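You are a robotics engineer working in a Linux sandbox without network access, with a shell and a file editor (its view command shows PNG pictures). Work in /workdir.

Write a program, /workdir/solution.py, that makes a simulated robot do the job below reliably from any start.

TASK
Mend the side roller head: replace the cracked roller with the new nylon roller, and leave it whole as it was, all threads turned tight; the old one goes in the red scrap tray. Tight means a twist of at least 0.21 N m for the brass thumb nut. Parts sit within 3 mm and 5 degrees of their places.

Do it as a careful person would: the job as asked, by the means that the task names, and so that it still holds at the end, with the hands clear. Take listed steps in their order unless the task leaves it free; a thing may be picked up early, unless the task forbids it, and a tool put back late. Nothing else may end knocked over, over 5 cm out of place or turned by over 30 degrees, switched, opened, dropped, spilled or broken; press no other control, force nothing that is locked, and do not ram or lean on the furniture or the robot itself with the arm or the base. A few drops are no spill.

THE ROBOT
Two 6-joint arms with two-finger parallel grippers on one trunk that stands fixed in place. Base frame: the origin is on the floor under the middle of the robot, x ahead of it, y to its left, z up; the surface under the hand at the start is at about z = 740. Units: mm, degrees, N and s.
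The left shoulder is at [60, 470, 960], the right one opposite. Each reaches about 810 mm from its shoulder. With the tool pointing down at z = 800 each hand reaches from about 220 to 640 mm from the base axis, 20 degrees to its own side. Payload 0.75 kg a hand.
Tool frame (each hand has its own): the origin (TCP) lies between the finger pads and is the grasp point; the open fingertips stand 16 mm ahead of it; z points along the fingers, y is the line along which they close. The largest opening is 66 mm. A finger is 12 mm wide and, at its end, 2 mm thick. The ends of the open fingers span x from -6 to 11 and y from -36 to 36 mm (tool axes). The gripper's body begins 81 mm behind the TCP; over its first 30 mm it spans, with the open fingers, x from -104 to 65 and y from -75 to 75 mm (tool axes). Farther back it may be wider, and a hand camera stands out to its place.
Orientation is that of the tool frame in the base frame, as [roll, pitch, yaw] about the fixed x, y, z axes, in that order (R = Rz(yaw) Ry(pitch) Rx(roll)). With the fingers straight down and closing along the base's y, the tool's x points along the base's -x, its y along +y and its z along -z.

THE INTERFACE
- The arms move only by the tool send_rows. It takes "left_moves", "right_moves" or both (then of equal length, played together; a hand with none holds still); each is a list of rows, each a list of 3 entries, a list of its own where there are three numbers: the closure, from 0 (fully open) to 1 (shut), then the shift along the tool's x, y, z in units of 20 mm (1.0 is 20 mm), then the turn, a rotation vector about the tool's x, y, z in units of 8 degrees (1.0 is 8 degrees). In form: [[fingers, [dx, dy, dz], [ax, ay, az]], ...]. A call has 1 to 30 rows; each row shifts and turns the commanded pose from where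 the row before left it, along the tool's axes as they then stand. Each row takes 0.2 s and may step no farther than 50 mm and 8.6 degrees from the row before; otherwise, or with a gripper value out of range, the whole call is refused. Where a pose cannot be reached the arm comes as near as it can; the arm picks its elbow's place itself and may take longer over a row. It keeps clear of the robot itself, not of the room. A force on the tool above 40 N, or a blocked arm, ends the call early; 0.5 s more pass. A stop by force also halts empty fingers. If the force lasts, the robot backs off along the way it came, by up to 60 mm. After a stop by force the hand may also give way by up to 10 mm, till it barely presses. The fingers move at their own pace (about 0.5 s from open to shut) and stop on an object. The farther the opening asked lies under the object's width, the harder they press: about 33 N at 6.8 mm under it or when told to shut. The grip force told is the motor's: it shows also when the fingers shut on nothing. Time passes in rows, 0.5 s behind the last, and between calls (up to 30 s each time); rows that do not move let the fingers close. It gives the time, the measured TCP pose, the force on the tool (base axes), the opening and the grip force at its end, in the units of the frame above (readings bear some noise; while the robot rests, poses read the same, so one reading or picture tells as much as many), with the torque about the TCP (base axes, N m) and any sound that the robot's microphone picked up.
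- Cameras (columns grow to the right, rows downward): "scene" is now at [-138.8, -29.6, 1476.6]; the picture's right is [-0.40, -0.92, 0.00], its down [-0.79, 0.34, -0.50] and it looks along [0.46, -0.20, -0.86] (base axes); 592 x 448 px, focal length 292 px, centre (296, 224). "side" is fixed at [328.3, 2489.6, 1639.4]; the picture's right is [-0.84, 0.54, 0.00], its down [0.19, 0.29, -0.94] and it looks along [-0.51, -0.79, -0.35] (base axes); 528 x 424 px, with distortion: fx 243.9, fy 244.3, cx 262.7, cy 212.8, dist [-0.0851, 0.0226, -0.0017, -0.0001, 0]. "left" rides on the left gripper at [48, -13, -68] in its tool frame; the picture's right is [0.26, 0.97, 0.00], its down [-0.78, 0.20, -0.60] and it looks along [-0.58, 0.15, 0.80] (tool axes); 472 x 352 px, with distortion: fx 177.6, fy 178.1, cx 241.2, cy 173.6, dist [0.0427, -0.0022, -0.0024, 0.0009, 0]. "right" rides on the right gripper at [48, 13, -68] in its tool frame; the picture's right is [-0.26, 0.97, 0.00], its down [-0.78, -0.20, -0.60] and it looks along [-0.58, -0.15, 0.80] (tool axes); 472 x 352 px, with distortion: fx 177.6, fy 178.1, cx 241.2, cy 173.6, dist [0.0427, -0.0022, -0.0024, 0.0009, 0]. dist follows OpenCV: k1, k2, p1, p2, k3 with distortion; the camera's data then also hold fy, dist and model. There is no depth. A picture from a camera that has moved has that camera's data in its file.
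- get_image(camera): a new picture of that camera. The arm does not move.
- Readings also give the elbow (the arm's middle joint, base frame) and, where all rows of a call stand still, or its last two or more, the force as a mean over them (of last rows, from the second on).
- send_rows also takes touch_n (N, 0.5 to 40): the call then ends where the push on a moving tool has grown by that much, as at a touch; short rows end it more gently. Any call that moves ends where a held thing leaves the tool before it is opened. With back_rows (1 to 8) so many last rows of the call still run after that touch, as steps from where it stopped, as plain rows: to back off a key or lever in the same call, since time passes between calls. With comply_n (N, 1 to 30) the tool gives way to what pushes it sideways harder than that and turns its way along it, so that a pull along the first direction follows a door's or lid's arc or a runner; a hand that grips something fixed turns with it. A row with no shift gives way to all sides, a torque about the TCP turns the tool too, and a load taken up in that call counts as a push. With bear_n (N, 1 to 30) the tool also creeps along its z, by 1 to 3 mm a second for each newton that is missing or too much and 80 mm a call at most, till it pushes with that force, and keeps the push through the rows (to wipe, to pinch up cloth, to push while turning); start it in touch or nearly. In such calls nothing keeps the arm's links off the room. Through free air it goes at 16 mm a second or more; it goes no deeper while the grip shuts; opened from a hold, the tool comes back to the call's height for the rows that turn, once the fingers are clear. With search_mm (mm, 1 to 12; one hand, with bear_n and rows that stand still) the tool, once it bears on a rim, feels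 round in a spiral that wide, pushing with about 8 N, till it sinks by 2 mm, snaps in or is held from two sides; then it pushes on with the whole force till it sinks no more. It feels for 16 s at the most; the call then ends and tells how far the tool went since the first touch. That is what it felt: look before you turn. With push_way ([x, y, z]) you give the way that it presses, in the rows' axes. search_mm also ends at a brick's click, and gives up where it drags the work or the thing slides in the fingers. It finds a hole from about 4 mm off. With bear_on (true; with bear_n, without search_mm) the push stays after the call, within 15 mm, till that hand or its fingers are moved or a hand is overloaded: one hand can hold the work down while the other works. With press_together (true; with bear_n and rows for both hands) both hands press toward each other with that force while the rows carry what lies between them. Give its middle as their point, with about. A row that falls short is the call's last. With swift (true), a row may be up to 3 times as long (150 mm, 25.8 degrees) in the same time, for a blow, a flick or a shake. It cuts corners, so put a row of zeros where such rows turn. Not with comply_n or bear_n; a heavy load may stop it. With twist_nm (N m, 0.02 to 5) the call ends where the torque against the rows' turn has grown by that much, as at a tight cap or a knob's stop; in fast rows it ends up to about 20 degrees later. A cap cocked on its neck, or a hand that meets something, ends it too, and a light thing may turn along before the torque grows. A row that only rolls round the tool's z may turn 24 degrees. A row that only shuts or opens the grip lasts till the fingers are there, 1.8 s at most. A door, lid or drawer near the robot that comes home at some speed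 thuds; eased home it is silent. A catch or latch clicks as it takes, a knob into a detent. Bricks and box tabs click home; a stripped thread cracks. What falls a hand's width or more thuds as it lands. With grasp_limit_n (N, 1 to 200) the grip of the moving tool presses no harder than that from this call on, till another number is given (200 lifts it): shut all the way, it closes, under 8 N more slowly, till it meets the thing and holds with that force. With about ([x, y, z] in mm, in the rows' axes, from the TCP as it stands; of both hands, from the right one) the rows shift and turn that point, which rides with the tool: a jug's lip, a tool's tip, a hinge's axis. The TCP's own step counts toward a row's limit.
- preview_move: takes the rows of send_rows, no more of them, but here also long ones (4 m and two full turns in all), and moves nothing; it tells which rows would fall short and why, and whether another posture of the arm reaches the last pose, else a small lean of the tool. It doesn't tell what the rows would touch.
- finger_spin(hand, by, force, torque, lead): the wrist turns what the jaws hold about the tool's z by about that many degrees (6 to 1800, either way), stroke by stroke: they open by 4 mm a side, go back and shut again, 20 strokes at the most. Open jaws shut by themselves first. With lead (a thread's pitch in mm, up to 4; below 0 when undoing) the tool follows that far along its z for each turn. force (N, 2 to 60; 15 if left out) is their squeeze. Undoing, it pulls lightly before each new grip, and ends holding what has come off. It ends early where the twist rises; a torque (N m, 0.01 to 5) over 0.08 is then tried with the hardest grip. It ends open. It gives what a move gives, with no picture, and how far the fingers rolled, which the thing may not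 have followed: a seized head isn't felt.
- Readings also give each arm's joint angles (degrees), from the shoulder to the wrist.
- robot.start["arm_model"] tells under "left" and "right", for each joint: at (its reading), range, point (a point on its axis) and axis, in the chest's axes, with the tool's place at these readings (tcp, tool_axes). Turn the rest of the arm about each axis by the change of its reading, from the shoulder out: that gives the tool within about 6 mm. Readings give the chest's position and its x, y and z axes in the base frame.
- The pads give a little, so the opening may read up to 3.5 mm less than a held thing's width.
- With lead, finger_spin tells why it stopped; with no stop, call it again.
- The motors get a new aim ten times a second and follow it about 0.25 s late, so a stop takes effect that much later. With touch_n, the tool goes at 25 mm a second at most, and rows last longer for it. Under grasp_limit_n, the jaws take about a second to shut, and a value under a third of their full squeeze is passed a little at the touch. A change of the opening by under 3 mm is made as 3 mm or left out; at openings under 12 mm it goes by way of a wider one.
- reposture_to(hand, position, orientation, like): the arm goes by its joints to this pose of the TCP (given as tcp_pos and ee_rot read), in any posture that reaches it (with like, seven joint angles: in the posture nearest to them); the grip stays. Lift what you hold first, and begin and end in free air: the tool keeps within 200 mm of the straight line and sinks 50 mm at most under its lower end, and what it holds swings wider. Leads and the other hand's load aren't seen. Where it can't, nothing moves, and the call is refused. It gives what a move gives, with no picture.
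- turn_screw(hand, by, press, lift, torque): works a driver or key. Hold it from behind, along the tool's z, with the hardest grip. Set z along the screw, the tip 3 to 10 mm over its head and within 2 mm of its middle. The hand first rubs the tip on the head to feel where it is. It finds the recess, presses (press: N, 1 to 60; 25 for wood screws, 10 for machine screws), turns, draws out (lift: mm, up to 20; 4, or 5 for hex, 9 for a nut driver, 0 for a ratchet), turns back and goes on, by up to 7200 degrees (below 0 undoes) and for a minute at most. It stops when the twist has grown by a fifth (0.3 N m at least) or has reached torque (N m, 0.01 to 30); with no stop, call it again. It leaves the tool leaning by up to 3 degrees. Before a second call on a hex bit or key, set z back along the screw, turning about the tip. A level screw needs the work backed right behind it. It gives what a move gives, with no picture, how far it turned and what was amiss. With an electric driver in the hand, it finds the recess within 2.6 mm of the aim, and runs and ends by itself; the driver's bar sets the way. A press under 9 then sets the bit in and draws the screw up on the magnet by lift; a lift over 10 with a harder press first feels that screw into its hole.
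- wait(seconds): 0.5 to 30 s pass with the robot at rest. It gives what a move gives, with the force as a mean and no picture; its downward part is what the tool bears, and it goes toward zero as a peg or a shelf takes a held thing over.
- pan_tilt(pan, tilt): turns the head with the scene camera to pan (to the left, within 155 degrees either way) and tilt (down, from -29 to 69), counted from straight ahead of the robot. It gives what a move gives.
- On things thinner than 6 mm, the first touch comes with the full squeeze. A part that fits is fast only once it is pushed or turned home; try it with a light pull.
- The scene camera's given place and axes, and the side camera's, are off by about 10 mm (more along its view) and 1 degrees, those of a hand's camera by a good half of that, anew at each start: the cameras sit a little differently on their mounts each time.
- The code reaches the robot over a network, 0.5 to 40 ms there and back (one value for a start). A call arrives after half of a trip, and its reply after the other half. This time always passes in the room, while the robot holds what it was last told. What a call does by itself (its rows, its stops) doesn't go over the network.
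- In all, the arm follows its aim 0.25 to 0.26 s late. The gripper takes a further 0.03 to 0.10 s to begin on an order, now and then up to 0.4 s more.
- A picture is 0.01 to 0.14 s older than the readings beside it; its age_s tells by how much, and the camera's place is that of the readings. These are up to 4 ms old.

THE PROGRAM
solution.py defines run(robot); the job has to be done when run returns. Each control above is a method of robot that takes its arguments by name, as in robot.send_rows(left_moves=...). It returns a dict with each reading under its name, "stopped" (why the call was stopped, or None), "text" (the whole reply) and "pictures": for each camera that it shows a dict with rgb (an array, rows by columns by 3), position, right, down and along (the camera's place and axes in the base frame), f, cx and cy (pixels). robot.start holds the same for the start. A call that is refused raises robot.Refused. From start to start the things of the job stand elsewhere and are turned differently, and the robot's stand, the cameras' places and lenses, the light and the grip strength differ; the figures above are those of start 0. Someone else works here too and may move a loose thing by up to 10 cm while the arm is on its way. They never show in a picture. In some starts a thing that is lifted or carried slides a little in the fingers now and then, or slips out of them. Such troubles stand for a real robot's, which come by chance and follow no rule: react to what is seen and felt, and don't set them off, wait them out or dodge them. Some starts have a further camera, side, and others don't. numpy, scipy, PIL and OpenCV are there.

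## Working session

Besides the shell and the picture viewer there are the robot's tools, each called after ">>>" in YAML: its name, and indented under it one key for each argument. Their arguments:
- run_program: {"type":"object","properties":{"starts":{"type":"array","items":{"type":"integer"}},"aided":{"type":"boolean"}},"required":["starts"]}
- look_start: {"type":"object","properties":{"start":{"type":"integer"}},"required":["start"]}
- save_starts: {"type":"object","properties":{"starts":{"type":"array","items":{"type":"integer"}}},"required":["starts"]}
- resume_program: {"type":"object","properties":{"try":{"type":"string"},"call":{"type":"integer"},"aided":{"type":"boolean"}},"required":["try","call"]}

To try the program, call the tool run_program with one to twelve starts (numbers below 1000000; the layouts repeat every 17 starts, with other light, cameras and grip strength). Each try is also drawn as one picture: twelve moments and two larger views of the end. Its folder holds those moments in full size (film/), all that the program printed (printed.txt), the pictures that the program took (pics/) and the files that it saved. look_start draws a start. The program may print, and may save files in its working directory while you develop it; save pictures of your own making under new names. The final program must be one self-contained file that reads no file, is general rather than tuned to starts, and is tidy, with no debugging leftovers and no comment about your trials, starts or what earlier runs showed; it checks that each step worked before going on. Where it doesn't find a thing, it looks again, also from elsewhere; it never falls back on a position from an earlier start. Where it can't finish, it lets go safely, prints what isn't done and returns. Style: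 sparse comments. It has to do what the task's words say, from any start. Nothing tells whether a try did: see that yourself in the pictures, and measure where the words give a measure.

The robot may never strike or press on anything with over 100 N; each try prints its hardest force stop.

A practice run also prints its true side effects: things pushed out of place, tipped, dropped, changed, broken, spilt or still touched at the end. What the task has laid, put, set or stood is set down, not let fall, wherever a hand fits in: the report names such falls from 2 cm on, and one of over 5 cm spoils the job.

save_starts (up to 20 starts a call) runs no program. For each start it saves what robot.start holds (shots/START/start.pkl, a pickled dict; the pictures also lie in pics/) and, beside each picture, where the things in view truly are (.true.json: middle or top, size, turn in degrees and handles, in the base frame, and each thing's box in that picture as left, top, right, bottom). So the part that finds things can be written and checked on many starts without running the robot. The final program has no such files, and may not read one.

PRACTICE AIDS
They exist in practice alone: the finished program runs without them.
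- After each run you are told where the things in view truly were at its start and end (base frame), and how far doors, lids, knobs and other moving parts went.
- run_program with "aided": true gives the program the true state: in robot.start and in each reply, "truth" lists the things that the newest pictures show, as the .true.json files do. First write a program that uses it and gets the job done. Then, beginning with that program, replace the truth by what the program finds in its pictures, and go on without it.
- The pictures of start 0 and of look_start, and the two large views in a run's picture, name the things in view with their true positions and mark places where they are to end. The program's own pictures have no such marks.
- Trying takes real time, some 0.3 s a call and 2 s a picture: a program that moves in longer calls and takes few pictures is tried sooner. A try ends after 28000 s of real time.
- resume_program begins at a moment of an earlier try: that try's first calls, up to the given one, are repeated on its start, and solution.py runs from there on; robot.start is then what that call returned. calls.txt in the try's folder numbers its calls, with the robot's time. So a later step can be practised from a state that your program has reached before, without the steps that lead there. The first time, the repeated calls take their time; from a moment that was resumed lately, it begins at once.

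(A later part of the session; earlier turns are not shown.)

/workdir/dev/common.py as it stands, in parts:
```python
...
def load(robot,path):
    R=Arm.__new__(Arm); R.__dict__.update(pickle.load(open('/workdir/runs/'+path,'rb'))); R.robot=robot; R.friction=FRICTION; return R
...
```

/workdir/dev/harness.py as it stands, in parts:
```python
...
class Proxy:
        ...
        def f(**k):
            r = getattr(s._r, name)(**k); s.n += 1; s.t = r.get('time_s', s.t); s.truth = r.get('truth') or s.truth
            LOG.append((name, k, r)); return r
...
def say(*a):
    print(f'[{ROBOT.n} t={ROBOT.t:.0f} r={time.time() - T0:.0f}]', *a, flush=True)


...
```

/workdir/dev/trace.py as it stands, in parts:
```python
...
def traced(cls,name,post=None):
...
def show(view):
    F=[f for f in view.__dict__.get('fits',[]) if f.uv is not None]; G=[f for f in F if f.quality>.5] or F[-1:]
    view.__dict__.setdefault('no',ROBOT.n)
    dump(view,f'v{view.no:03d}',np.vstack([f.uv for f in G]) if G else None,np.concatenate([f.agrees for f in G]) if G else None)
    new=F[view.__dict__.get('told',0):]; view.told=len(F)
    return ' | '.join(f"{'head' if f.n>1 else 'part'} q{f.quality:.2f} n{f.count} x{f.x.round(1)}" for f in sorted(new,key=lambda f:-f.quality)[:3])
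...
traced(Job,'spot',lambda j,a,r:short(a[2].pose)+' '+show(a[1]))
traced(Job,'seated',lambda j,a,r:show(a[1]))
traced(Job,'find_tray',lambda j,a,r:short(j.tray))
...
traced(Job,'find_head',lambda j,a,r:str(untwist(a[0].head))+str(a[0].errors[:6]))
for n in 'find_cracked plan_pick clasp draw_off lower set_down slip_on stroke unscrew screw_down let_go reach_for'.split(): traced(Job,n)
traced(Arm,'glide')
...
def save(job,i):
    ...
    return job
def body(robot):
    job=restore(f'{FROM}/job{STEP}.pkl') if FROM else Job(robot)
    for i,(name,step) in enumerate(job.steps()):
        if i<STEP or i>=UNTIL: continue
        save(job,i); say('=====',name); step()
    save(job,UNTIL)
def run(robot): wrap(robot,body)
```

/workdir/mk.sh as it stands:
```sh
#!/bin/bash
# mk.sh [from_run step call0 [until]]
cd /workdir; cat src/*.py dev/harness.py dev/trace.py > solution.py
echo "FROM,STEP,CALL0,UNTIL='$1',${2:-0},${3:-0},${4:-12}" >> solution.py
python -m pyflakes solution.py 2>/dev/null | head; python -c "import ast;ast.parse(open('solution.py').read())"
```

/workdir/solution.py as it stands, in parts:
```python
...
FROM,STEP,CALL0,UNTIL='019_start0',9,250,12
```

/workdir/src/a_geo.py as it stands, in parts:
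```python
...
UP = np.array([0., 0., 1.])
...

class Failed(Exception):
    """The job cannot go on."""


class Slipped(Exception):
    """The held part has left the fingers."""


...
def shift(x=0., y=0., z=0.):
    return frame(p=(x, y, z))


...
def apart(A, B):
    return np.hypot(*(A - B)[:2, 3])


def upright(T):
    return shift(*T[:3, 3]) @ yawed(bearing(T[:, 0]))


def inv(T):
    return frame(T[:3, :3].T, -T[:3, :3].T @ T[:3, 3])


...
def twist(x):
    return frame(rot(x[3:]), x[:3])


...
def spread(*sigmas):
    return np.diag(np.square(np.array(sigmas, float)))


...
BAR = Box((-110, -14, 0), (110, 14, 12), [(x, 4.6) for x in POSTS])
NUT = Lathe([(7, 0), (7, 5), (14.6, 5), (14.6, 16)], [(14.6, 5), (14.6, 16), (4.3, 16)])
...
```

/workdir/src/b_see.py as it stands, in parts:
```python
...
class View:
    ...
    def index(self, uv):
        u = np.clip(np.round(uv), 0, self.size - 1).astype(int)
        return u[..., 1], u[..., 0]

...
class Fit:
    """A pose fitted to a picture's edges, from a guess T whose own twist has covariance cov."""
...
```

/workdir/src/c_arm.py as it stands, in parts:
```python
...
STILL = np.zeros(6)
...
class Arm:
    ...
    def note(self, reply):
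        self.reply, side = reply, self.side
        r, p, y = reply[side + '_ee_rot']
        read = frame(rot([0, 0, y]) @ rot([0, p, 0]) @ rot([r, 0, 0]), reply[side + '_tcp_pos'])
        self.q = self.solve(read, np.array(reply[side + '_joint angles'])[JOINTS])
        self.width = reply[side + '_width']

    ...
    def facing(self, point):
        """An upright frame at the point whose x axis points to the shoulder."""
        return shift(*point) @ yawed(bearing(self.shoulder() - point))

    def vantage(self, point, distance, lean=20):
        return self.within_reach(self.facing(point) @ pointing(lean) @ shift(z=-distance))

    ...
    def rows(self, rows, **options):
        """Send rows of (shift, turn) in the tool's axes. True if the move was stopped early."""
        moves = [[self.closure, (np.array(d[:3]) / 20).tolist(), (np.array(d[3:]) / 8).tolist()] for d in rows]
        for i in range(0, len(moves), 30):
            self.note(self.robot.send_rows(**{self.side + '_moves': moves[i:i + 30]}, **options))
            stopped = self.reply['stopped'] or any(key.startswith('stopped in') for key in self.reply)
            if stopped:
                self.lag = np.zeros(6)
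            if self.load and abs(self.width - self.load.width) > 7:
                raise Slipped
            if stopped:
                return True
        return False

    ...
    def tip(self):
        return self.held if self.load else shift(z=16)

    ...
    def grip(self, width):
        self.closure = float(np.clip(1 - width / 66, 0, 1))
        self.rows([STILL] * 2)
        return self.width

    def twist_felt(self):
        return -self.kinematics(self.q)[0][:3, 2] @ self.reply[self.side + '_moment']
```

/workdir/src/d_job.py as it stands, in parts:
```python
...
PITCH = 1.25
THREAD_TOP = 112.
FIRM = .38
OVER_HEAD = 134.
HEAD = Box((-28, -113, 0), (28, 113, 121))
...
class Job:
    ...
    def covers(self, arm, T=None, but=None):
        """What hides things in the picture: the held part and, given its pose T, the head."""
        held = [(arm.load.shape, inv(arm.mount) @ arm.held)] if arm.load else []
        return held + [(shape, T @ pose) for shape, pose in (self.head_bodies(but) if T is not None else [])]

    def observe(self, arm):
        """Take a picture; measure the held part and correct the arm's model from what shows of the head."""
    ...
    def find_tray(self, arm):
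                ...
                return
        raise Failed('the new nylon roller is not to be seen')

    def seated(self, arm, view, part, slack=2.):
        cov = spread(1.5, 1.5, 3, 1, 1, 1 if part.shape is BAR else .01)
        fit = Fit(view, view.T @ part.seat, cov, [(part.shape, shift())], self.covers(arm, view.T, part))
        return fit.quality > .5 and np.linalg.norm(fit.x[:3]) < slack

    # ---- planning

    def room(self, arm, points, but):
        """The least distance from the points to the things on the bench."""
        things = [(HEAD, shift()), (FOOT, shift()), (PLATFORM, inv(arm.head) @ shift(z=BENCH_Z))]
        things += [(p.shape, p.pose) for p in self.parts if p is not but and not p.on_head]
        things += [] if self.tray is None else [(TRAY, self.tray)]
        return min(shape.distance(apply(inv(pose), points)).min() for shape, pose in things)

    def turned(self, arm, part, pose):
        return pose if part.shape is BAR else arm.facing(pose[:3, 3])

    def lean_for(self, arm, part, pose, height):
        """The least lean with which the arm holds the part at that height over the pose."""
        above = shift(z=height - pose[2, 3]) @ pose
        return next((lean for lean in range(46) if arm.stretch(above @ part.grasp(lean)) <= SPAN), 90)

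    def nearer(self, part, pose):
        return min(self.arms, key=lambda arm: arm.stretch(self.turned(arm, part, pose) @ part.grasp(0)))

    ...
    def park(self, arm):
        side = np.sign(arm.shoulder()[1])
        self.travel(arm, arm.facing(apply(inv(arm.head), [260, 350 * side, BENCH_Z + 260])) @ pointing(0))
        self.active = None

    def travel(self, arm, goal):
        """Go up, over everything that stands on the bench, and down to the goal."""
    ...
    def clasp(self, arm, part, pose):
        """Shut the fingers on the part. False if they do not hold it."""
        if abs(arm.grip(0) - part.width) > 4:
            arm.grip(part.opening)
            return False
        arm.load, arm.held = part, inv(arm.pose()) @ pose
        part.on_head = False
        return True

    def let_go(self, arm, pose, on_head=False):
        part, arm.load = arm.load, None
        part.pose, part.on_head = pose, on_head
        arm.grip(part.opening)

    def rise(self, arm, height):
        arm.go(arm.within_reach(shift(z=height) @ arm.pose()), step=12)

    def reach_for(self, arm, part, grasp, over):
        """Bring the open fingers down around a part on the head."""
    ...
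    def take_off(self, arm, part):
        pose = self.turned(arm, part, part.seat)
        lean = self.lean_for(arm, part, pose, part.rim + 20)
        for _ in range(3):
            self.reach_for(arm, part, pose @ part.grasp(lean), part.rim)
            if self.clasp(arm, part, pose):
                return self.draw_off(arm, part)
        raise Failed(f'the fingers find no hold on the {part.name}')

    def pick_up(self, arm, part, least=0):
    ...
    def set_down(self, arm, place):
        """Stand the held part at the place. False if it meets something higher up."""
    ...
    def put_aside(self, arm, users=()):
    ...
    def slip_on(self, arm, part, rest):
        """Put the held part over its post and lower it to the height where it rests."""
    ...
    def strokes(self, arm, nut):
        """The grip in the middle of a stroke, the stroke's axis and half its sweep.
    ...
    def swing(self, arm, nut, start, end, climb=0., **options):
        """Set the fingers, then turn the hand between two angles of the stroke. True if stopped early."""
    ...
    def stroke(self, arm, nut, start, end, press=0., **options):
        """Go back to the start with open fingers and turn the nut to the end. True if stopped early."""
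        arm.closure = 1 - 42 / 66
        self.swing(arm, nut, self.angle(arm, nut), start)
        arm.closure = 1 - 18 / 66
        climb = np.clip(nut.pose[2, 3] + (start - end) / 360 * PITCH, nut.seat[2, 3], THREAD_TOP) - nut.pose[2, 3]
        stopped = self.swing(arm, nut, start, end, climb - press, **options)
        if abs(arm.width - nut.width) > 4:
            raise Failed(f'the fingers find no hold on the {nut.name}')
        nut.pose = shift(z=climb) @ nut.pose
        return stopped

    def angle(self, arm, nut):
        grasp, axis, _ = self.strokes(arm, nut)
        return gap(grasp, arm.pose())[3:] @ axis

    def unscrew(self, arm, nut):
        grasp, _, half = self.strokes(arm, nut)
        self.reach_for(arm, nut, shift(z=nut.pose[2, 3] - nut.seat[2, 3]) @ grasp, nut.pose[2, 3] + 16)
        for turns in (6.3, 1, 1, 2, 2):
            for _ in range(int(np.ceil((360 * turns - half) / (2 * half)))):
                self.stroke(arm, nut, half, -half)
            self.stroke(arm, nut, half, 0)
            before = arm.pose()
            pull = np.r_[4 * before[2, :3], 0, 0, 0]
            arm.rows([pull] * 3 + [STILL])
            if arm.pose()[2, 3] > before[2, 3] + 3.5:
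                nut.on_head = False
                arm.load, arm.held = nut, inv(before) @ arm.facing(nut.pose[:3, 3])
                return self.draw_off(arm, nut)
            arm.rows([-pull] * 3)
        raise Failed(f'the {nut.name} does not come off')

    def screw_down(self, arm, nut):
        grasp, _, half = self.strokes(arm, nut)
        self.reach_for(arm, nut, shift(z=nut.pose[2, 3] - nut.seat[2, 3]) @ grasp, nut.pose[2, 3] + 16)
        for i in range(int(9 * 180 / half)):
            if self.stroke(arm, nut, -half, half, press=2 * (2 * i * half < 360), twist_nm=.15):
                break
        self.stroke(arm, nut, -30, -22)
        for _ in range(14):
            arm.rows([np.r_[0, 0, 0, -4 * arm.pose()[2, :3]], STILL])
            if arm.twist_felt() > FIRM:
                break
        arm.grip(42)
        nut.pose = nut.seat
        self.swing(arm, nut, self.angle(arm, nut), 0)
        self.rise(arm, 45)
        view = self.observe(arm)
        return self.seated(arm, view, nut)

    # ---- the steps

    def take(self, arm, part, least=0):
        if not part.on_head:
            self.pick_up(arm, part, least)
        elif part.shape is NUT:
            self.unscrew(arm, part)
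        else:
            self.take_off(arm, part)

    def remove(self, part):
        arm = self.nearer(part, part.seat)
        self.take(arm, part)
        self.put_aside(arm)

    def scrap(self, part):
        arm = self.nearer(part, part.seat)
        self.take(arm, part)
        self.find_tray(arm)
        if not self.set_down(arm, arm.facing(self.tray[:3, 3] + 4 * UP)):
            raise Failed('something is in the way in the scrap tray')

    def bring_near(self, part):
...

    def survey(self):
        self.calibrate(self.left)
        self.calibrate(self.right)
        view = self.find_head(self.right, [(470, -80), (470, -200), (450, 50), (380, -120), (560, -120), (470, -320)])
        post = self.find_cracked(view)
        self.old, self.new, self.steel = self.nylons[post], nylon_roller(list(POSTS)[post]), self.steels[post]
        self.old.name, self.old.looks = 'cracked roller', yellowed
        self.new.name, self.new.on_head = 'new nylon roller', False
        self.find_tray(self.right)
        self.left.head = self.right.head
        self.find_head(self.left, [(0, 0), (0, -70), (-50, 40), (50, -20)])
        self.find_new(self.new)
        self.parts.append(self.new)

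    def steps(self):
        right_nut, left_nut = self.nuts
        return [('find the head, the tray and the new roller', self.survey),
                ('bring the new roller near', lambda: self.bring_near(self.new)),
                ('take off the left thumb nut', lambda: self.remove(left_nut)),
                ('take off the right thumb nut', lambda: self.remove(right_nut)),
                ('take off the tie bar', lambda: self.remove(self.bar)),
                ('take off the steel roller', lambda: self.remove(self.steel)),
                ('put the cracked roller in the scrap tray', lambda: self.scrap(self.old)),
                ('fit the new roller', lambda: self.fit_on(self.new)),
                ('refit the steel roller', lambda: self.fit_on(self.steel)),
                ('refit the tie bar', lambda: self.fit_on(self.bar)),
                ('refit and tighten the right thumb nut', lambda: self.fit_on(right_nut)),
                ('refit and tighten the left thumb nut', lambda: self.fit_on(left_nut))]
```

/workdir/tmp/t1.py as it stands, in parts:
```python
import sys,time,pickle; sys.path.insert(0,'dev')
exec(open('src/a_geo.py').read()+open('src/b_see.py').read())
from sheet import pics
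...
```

```bash
cd /workdir; cut -c1-270 runs/020_start0/out.txt | sed "s/the force on the tool changed by as much as was asked.*/touch/"
```

```text
[0 t=425 r=245] ===== checkpoint 9 call 250
[0 t=425 r=245] ===== refit the tie bar
[2 t=428 r=247] observe R -> view head q0.83 n534 x[ 0.3  0.3  1.2  0.1 -0.   0. ]
[2 t=428 r=247] spot R view tie bar 250 -> True [-145.7 -300.     2.3] part q0.88 n304 x[ 0.   0.7  2.3  0.1 -0.  -0. ]
[2 t=428 r=247] plan_pick R tie bar 8 -> ([-145.7 -300.     2.3] 8) tcp[-171.2 -311.6  162.9] w65.2 F[1.7, 0.7, -0.5] tw-0.03
[5 t=432 r=250] observe R -> view head q0.71 n733 x[ 0.1  1.1  2.7  0.1 -0.3 -0. ]
[5 t=432 r=250] spot R view tie bar 0 -> True [-145.5 -299.8    1.8] part q1.00 n156 x[-0.2  0.1  1.8 -0.  -0.1 -0.1]
[8 t=436 r=252] clasp R tie bar [-145.5 -299.8    1.8] -> True tcp[-147.4 -301.1   21.6] w27.8 load[-145.5 -299.8    1.8] tilt[-0. -0.] yaw-90.11 F[-0.1, -2.2, 12.4] tw-0.00
[10 t=437 r=254] observe R -> view part q0.99 n140 x[-0.1 -1.9 -0.6  0.6 -0.  -0.2] | head q0.81 n373 x[ 0.7 -0.1  0.6  0.  -0.  -0.1]
[12 t=442 r=259]  observe R -> view part q0.98 n139 x[ 0.2 -0.1  0.2 -0.4 -0.1  0. ] | head q0.83 n86 x[0.  0.4 0.1 0.1 0.1 0. ]
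[14 t=443 r=260]  observe R -> view head q0.96 n80 x[-0.4  0.1  0.   0.   0.1  0. ] | part q0.96 n139 x[ 0.2 -0.1  0.1 -0.3 -0.1 -0. ]
[18 t=447 r=263]  glide [  0.2  -1.2 139.1] 4 -> True tcp[  0.5  -0.9 143.8] w27.8 load[  0.2   0.2 123.7] tilt[-0.4  0.4] yaw-90.07 F[3.7, 3.4, -1.5] tw0.01
[19 t=450 r=266]       NOTE {'stopped in row 10 (right hand)': "touch
[19 t=450 r=266]  lower R [ 0.  0. 93.] -> -0.23 tcp[  0.2  -0.9 112.9] w27.8 load[ 0.1  0.4 92.8] tilt[ 0.1 -0.2] yaw-90.08 F[0.2, 1.0, 3.2] tw0.01
[19 t=450 r=266] slip_on R tie bar 93.00 -> None tcp[  0.2  -0.9 112.9] w27.8 load[ 0.1  0.4 92.8] tilt[ 0.1 -0.2] yaw-90.08 F[0.2, 1.0, 3.2] tw0.01
[20 t=451 r=267] let_go R [ 0.  0. 93.] True -> None tcp[ -0.5  -0.3 113.1] w47.8 F[-0.9, -0.3, 0.3] tw0.02
[21 t=453 r=268] ===== checkpoint 10 call 271
[21 t=453 r=268] ===== refit and tighten the right thumb nut
[23 t=455 r=269] observe R -> view head q0.80 n1189 x[-0.7 -2.7 -0.1 -0.   0.1 -0.1]
[23 t=455 r=269] spot R view right thumb nut 250 -> True [-131.1 -119.7    1.3] part q0.84 n98 x[-0.8  0.2  1.3  0.   0.1  0. ]
[23 t=455 r=269] plan_pick R right thumb nut 0 -> ([-131.1 -119.7    1.3] 0) tcp[-147.5 -142.2  164. ] w47.8 F[2.1, 3.6, -0.5] tw-0.01
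[26 t=459 r=272] observe R -> view head q0.80 n157 x[ 0.3  0.3  0.8  0.2 -0.  -0. ]
[26 t=459 r=272] spot R view right thumb nut 0 -> True [-130.9 -119.6    1.5] part q0.82 n96 x[-0.1  0.3  1.5 -0.   0.1  0. ]
[29 t=464 r=275] clasp R right thumb nut [-130.9 -119.6    1.5] -> True tcp[-129.6 -117.4   25.7] w28.5 load[-130.9 -119.6    1.5] tilt[-0. -0.] F[0.8, 1.0, 7.4] tw0.04
[31 t=465 r=276] observe R -> view head q0.72 n83 x[-0.1  0.2  0.4 -0.  -0.   0. ] | part q0.71 n72 x[ 0.1  1.3  0.5 -0.8 -0.5 -0. ]
[33 t=468 r=280]  observe R -> view head q0.73 n494 x[ 1.3 -0.4  0.6 -0.1  0.1 -0.2] | part q0.68 n73 x[-0.1  0.2 -0.2  0.7 -0.1  0. ]
[35 t=470 r=282]  observe R -> view head q0.72 n446 x[-1.7 -0.2 -0.1 -0.   0.2  0.1] | part q0.67 n73 x[0.1 0.1 0.3 0.5 0.5 0. ]
[41 t=475 r=287]  glide [  1.5 -83.8 142.6] 4 -> True tcp[  0.4 -84.2 145. ] w28.5 load[ -1.1 -85.5 121.4] tilt[-0.3  0.2] F[1.9, 1.5, 1.4] tw0.00
[42 t=477 r=288]       NOTE {'stopped in row 5 (right hand)': "touch
[42 t=477 r=288]  lower R [  0. -85. 112.] -> 0.58 tcp[  0.4 -84.2 136.2] w28.5 load[ -1.  -85.4 112.6] tilt[-0.1 -0.1] F[0.1, -0.2, 1.4] tw-0.06
[42 t=477 r=288] slip_on R right thumb nut 112.00 -> None tcp[  0.4 -84.2 136.2] w28.5 load[ -1.  -85.4 112.6] tilt[-0.1 -0.1] F[0.1, -0.2, 1.4] tw-0.06
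[43 t=478 r=289] let_go R [  0. -85. 112.] True -> None tcp[  0.2 -84.3 136.2] w49.5 F[0.4, 0.7, 0.4] tw0.03
[47 t=481 r=291]   observe R -> view head q0.76 n465 x[-0.3 -0.1  0.2 -0.1  0.1  0.1]
[49 t=482 r=292]   observe R -> view head q0.78 n443 x[-0.5 -0.3 -0.2 -0.   0.   0. ]
[55 t=488 r=295]   glide [  0. -85. 135.] -> True tcp[ -0.2 -85.  134.8] w49.5 F[-0.1, 0.3, 0.5] tw0.02
[55 t=488 r=295]  reach_for R right thumb nut [  0. -85. 135.] 128.00 -> None tcp[ -0.2 -85.  134.8] w49.5 F[-0.1, 0.3, 0.5] tw0.02
[58 t=495 r=300]  stroke R right thumb nut -160 160 -> False tcp[ -0.7 -85.9 128.5] w29.0 F[0.2, -0.2, -0.2] tw0.01
[61 t=503 r=305]  stroke R right thumb nut -160 160 -> False tcp[ -0.8 -86.  127.9] w28.2 F[0.4, 1.0, 0.1] tw0.04
[64 t=511 r=311]  stroke R right thumb nut -160 160 -> False tcp[ -0.4 -85.2 128.5] w29.0 F[3.1, 2.5, -2.8] tw0.03
[66 t=519 r=316]  stroke R right thumb nut -160 160 -> False tcp[ -1.  -86.1 128.7] w28.8 F[-0.4, -0.9, 0.0] tw0.05
[68 t=526 r=321]  stroke R right thumb nut -160 160 -> False tcp[ -0.7 -85.  129.2] w28.2 F[1.2, 1.3, -0.8] tw0.03
[70 t=534 r=327]  stroke R right thumb nut -160 160 -> False tcp[ -0.6 -85.7 129. ] w29.0 F[0.1, 1.0, 0.6] tw-0.02
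[72 t=541 r=332]  stroke R right thumb nut -160 160 -> True tcp[ -2.4 -82.  129. ] w28.2 F[0.4, 0.9, 0.7] tw-0.37
[74 t=544 r=335]  stroke R right thumb nut -30 -22 -> False tcp[ -0.5 -85.8 128.9] w28.8 F[0.2, -1.9, 0.0] tw0.20
[81 t=550 r=341]  observe R -> view head q0.74 n395 x[ 0.1  0.1  0.4 -0.  -0.   0. ]
[81 t=550 r=341]  seated R view right thumb nut -> True part q0.86 n96 x[-0.3 -0.   0.9  0.2 -0.   0. ]
[81 t=550 r=341] screw_down R right thumb nut -> True tcp[ -2.5 -86.5 165.5] w42.2 F[0.4, -0.9, -2.6] tw0.02
[81 t=550 r=341] ===== checkpoint 11 call 331
[81 t=550 r=341] ===== refit and tighten the left thumb nut
[84 t=556 r=344] observe L -> view head q0.74 n965 x[ 0.9 -1.2  0.7 -0.1 -0.1 -0. ]
[84 t=556 r=344] spot L view left thumb nut 250 -> True [-118.4  198.6    1. ] part q0.99 n98 x[-0.5  0.2  1.  -0.1 -0.1 -0. ]
[84 t=556 r=344] plan_pick L left thumb nut 0 -> ([-118.4  198.6    1. ] 0) tcp[-140.7  223.6  152.8] w49.0 F[-0.8, 2.2, 1.3] tw0.06
[87 t=559 r=346] observe L -> view head q0.65 n729 x[ 0.5  0.4  0.9 -0.  -0.1  0. ]
[87 t=559 r=346] spot L view left thumb nut 0 -> True [-119.5  198.9    1.5] part q0.89 n95 x[ 0.9  0.6  1.5 -0.  -0.1  0. ]
[90 t=563 r=348] clasp L left thumb nut [-119.5  198.9    1.5] -> True tcp[-120.   199.3   24.8] w29.0 load[-119.5  198.9    1.5] tilt[ 0. -0.] F[-0.3, -0.8, 5.4] tw-0.01
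[92 t=564 r=350] observe L -> view part q0.89 n71 x[ 0.2 -0.1  0.2 -0.4 -0.5 -0. ] | head q0.73 n371 x[ 0.6  0.1  0.9 -0.1 -0.1  0.1]
[94 t=567 r=353]  observe L -> view part q0.83 n70 x[ 0.2 -0.1  0.2 -0.7 -0.3 -0. ] | head q0.67 n426 x[ 2.1 -1.3  0.8 -0.1 -0.1  0.1]
[96 t=568 r=354]  observe L -> view part q0.81 n70 x[ 0.1 -0.1 -0.  -0.4 -0.1 -0. ] | head q0.71 n384 x[-1.4  1.7 -0.4  0.2  0.3 -0. ]
[101 t=573 r=358]  glide [ -0.2  85.5 142. ] 4 -> True tcp[ -0.1  86.2 144.8] w29.0 load[  0.2  86.  121.8] tilt[ 0.8 -0.1] F[1.2, -1.9, 0.8] tw-0.00
[102 t=574 r=359]       NOTE {'stopped in row 4 (left hand)': "touch
[103 t=576 r=360]       NOTE {'stopped in row 3 (left hand)': "touch
[103 t=576 r=360]  lower L [  0.  85. 112.] -> 0.25 tcp[ -0.9  85.3 135.2] w29.0 load[ -0.6  84.8 112.2] tilt[0.1 0.1] F[-0.8, 0.2, 1.2] tw0.04
[103 t=576 r=360] slip_on L left thumb nut 112.00 -> None tcp[ -0.9  85.3 135.2] w29.0 load[ -0.6  84.8 112.2] tilt[0.1 0.1] F[-0.8, 0.2, 1.2] tw0.04
[104 t=577 r=360] let_go L [  0.  85. 112.] True -> None tcp[ -1.8  86.5 135.6] w49.0 F[-2.9, 2.2, -0.4] tw0.05
[108 t=580 r=362]   observe L -> view head q0.75 n468 x[-0.6 -0.2  0.3  0.   0.1  0. ]
[110 t=581 r=364]   observe L -> view head q0.76 n392 x[-0.8 -0.  -0.2  0.   0.1 -0. ]
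[115 t=586 r=366]   glide [ -0.  85. 135.] -> True tcp[ -0.   85.  132.2] w49.0 F[1.0, -1.9, 0.9] tw0.00
[115 t=586 r=366]  reach_for L left thumb nut [ -0.  85. 135.] 128.00 -> None tcp[ -0.   85.  132.2] w49.0 F[1.0, -1.9, 0.9] tw0.00
[118 t=593 r=370]  stroke L left thumb nut -160 160 -> False tcp[  0.9  85.3 128.9] w28.5 F[5.7, -4.9, 0.2] tw0.00
[121 t=602 r=376]  stroke L left thumb nut -160 160 -> False tcp[ -0.3  85.6 130. ] w29.0 F[1.9, -2.8, 0.0] tw0.03
[123 t=609 r=381]  stroke L left thumb nut -160 160 -> False tcp[  0.3  85.4 130.7] w28.0 F[1.3, -2.1, -3.5] tw0.04
[125 t=617 r=386]  stroke L left thumb nut -160 160 -> False tcp[  0.7  85.2 130.7] w29.0 F[3.1, -1.5, -0.7] tw0.01
[127 t=624 r=391]  stroke L left thumb nut -160 160 -> False tcp[  1.4  84.6 130.6] w28.2 F[-0.2, 0.5, -1.7] tw0.02
[129 t=632 r=396]  stroke L left thumb nut -160 160 -> False tcp[  0.3  85.3 127.5] w28.5 F[-2.3, 1.1, -3.1] tw0.07
[131 t=639 r=402]  stroke L left thumb nut -160 160 -> True tcp[  1.9  86.8 129.1] w28.2 F[-2.2, 2.5, 0.4] tw-0.10
[134 t=643 r=405]  stroke L left thumb nut -30 -22 -> False tcp[  1.8  84.9 129.8] w29.0 F[2.7, -1.3, 10.0] tw0.19
[144 t=652 r=415]  observe L -> view head q0.73 n381 x[0.4 0.2 0.4 0.  0.  0. ]
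[144 t=652 r=415]  seated L view left thumb nut -> True part q0.88 n96 x[-0.3  0.2  0.9 -0.1 -0.1 -0. ]
[144 t=652 r=415] screw_down L left thumb nut -> True tcp[ -1.8  86.3 164.5] w42.2 F[1.1, -0.8, -1.6] tw0.00
[144 t=652 r=415] ===== checkpoint 12 call 394
```

View /workdir/runs/020_start0/film.png

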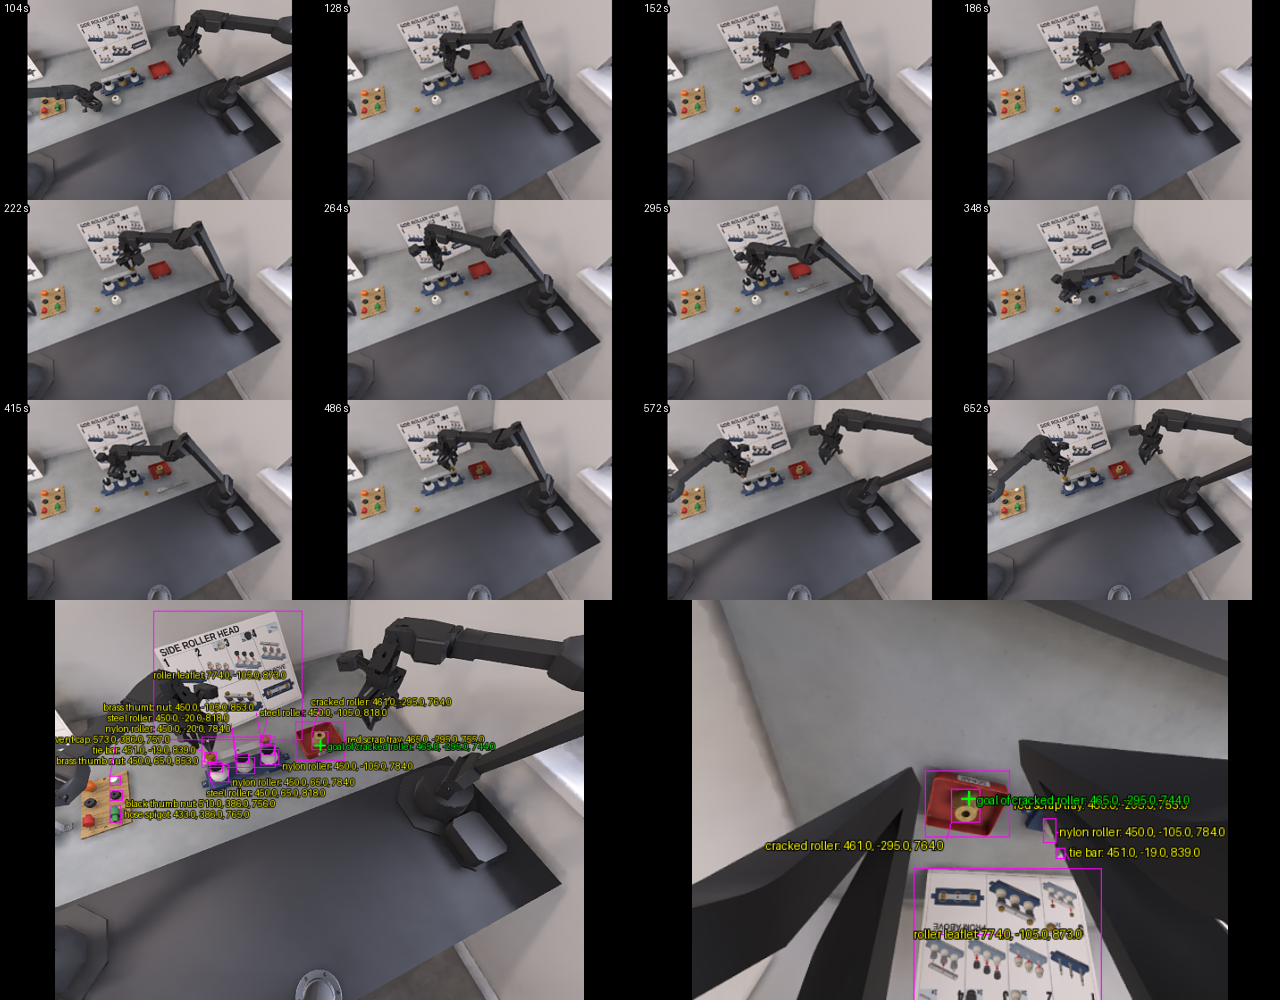

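```bash
cd /workdir; python - <<'E'
import pickle,numpy as np
L=pickle.load(open('runs/020_start0/log.pkl','rb'))
for side,a,b in (('right',66,79),('left',127,142)):
    print([(i,L[i][2][side+'_moment'][2],L[i][2][side+'_joint angles'][6]) for i in range(a,b) if side+'_moment' in L[i][2]])

s=open('src/a_geo.py').read()
s=s.replace('''class Failed(Exception):
    """The job cannot go on."""


class Slipped(Exception):
    """The held part has left the fingers."""
''','''class Failed(Exception):
    """A step has not worked."""
''')
open('src/a_geo.py','w').write(s)

s=open('src/c_arm.py').read()
s=s.replace('''            if self.load and abs(self.width - self.load.width) > 7:
                raise Slipped
''','''            if self.load and not self.holds(self.load):
                raise Failed(f'the {self.load.name} has slipped out of the fingers')
''')
s=s.replace('''    def twist_felt(''','''    def holds(self, part):
        return abs(self.width - part.width) < 6

    def twist_felt(''')
open('src/c_arm.py','w').write(s)

s=open('src/d_job.py').read()
a=s.index("    def seated("); b=s.index("    # ---- planning")
s=s[:a]+'''    def height_on_post(self, arm, view, part):
        """How far above its seat the part shows on its post; None if it does not show there."""
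        cov = spread(.7, .7, 3, 1, 1, .5 if part.shape is BAR else .01)
        fits = [Fit(view, view.T @ shift(z=z) @ part.seat, cov, [(part.shape, shift())], self.covers(arm, view.T, part))
                for z in np.arange(0, part.rim - part.seat[2, 3], 6)]
        fit = max(fits, key=lambda fit: fit.quality)
        pose = inv(view.T) @ fit.T
        return pose[2, 3] - part.seat[2, 3] if fit.quality > .55 and apart(pose, part.seat) < 3 else None

    def check_post(self, arm, part):
        """Look whether the part is on its post. True if it sits right down on its seat."""
        for distance, lean in ((110, 35), (150, 45)):
            self.travel(arm, arm.vantage(part.seat[:3, 3] * [1, 1, 0] + 100 * UP, distance, lean))
            height = self.height_on_post(arm, self.observe(arm), part)
            if height is not None:
                part.pose, part.on_head = shift(z=height * (height > 2.5)) @ part.seat, True
                return height <= 2.5
        part.on_head = False
        return False

'''+s[b:]
s=s.replace('''        if abs(arm.grip(0) - part.width) > 4:
            arm.grip(part.opening)''','''        arm.grip(0)
        if not arm.holds(part):
            arm.grip(part.opening)''')
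s=s.replace('''        pose = self.turned(arm, part, part.seat)
        lean = self.lean_for(arm, part, pose, part.rim + 20)''','''        pose = self.turned(arm, part, part.pose)
        lean = self.lean_for(arm, part, pose, part.rim + 20)''')
s=s.replace("        if abs(arm.width - nut.width) > 4:","        if not arm.holds(nut):")
s=s.replace("for turns in (6.3, 1, 1, 2, 2):","for turns in (max(THREAD_TOP - nut.pose[2, 3], 0) / PITCH + .7, 1, 1, 2, 2):")
a=s.index("    def screw_down("); b=s.index("    def survey(")
s=s[:a]+'''    def screw_down(self, arm, nut):
        """Run the nut down, then tighten it in small steps. True if it has taken the twist."""
        grasp, _, half = self.strokes(arm, nut)
        self.reach_for(arm, nut, shift(z=nut.pose[2, 3] - nut.seat[2, 3]) @ grasp, nut.pose[2, 3] + 16)
        for i in range(int(9 * 180 / half)):
            if self.stroke(arm, nut, -half, half, press=2 * (2 * i * half < 360), twist_nm=.15):
                break
        self.stroke(arm, nut, -30, -22)
        felt = [0]
        while len(felt) < 15 and felt[-1] < FIRM:
            arm.rows([np.r_[0, 0, 0, -4 * arm.pose()[2, :3]], STILL])
            felt.append(arm.twist_felt())
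        arm.grip(42)
        self.swing(arm, nut, self.angle(arm, nut), 0)
        self.rise(arm, 45)
        return max(felt) > TIGHT

    # ---- the steps

    def other(self, arm):
        return self.left if arm is self.right else self.right

    def take(self, arm, part, least=0):
        if arm.load is part:
            return
        if not part.on_head:
            self.bring_near(arm, part, 30)
            self.pick_up(arm, part, least)
        elif part.shape is NUT:
            self.unscrew(arm, part)
        else:
            self.take_off(arm, part)

    def bring_near(self, arm, part, most):
        """Have the other hand pass the part across the bench if this one would lean too much to take it."""
        other = self.other(arm)
        if not other.load and self.lean_for(arm, part, self.turned(arm, part, part.pose), 40) > most:
            self.pick_up(other, part)
        if other.load:
            self.put_aside(other, [arm])

    def remove(self, part):
        arm = self.nearer(part, part.seat)
        self.take(arm, part)
        self.put_aside(arm)

    def scrap(self, part):
        arm = self.nearer(part, part.seat)
        self.take(arm, part)
        self.find_tray(arm)
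        if not self.set_down(arm, arm.facing(self.tray[:3, 3] + 4 * UP)):
            raise Failed('something is in the way in the scrap tray')

    def fit_on(self, part):
        arm = self.nearer(part, part.seat)
        rest = THREAD_TOP if part.shape is NUT else part.seat[2, 3]
        if not part.on_head or part.pose[2, 3] > rest + 2.5:
            self.take(arm, part, self.lean_for(arm, part, self.turned(arm, part, part.seat), part.rim + 26))
            self.slip_on(arm, part, rest)
            self.let_go(arm, shift(z=rest - part.seat[2, 3]) @ part.seat, True)
            self.rise(arm, part.rim + 45 - rest - part.tips)
        tight = part.shape is not NUT or self.screw_down(arm, part)
        if not self.check_post(arm, part):
            if part.shape is NUT and part.on_head and tight:
                self.unscrew(arm, part)
            raise Failed(f'the {part.name} does not sit on its seat')
        if not tight:
            raise Failed(f'the {part.name} is not tight')

'''+s[b:]
s=s.replace("FIRM = .38\n","TIGHT, FIRM = .29, .38\n")
s=s.replace("lambda: self.bring_near(self.new))","lambda: self.bring_near(self.nearer(self.new, self.new.seat), self.new, 16))")
s=s.rstrip()+'''

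    # ---- troubles

    def regain(self):
        """After a failed try: bring the hand clear and find out where a lost part has got to."""
        arm = self.active
        if arm is None:
            return
        part, arm.load = arm.load, None
        arm.rows([STILL] * 3)
        if part and arm.holds(part):
            arm.load = part
        else:
            arm.grip(max(arm.width, part.opening if part else 50))
            if part:
                pose = upright(arm.pose() @ arm.held)
                part.pose = shift(z=-pose[2, 3]) @ pose
        self.rise(arm, max(OVER_HEAD + 10 - (arm.pose() @ arm.tip())[2, 3], 5))
        if part and not arm.load and apart(part.pose, part.seat) < 40:
            self.check_post(arm, part)

    def attempt(self, step):
        for tries_left in range(4, -1, -1):
            try:
                return step()
            except Failed:
                self.regain()
                if not tries_left:
                    raise

    def withdraw(self):
        """Set down whatever is still held and bring the hands clear."""
        for arm in self.arms:
            if arm.load:
                self.put_aside(arm)
        if self.active:
            self.park(self.active)


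def run(robot):
    job = Job(robot)
    steps = job.steps()
    try:
        while steps:
            job.attempt(steps[0][1])
            steps.pop(0)
        print('The roller is replaced and the head is whole again.')
    except (Failed, robot.Refused) as trouble:
        print(f'Stopped because {trouble}. Not done: ' + '; '.join(name for name, _ in steps) + '.')
    try:
        job.attempt(job.withdraw)
    except (Failed, robot.Refused) as trouble:
        print(f'The hands are not clear because {trouble}.')
'''
open('src/d_job.py','w').write(s)

s=open('dev/trace.py').read()
s=s.replace("traced(Job,'seated',lambda j,a,r:show(a[1]))","traced(Job,'height_on_post',lambda j,a,r:show(a[1]))")
s=s.replace("let_go reach_for'","let_go reach_for regain'")
s=s.replace("say('=====',name); step()","say('=====',name); job.attempt(loud(step))")
s=s.replace("    save(job,UNTIL)\n","    save(job,UNTIL)\n    if UNTIL>=12: job.attempt(job.withdraw); say('ALL DONE')\n")
s=s.replace("def body(robot):","def loud(step):\n    def f():\n        try: step()\n        except Failed as e: say('FAILED TRY:',e); raise\n    return f\ndef body(robot):")
open('dev/trace.py','w').write(s)
E
cat > dev/sum.py <<'E'
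import sys,glob,re,os
for d in sorted(sum([glob.glob(f'runs/{a}*') for a in sys.argv[1:]],[]),key=lambda d:(d[:8],int(d.split('start')[1]))):
    if not os.path.exists(d+'/out.txt'): print(d,'no out'); continue
    L=open(d+'/out.txt').read().splitlines(); done=any('ALL DONE' in l for l in L)
    cp=[re.search(r't=(\d+).*checkpoint (\d+) call (\d+)',l).groups() for l in L if 'checkpoint' in l]
    print('##',d[5:],'DONE' if done else 'NOT DONE',' '.join(f'{b}:{c}' for a,b,c in cp),'searches',sum('first touch' in l for l in L),[l for l in L if l.startswith('[')][-1].split(']')[0])
    n=0
    for l in L:
        odd='NOTE' in l and not any(k in l for k in('force on the tool changed by as much','first touch','torque against'))
        if 'FAILED TRY' in l or odd or l.startswith('<run_path>') or re.match(r'\w+Error',l) or ('glide' in l or 'clasp' in l or 'set_down' in l) and '-> False' in l:
            n+=1
            if n<12: print('   ',re.sub(r'\s+',' ',l)[:230])
    if n>=12: print('    ...',n)
E
./mk.sh "" 0 0 12
```

```text
[(66, 0.06, 160.1), (67, 0.03, -158.5), (68, 0.03, 160.3), (69, 0.02, -158.8), (70, -0.02, 160.5), (71, 0.04, -158.8), (72, -0.36, 99.6), (73, -0.02, -31.4), (74, 0.2, -25.4), (75, 0.17, -20.9), (76, 0.25, -17.7), (77, 0.4, -14.6), (78, 0.03, -11.8)]
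[(127, 0.02, -158.0), (128, -0.01, 160.5), (129, 0.08, -158.5), (130, -0.01, 160.8), (131, -0.08, -98.5), (132, 0.0, 32.1), (133, 0.01, 32.0), (134, 0.19, 25.7), (135, 0.15, 21.3), (136, 0.16, 17.1), (137, 0.27, 14.0), (138, 0.34, 10.5), (139, 0.37, 6.5), (140, 0.46, 3.3), (141, 0.01, 0.2)]
```

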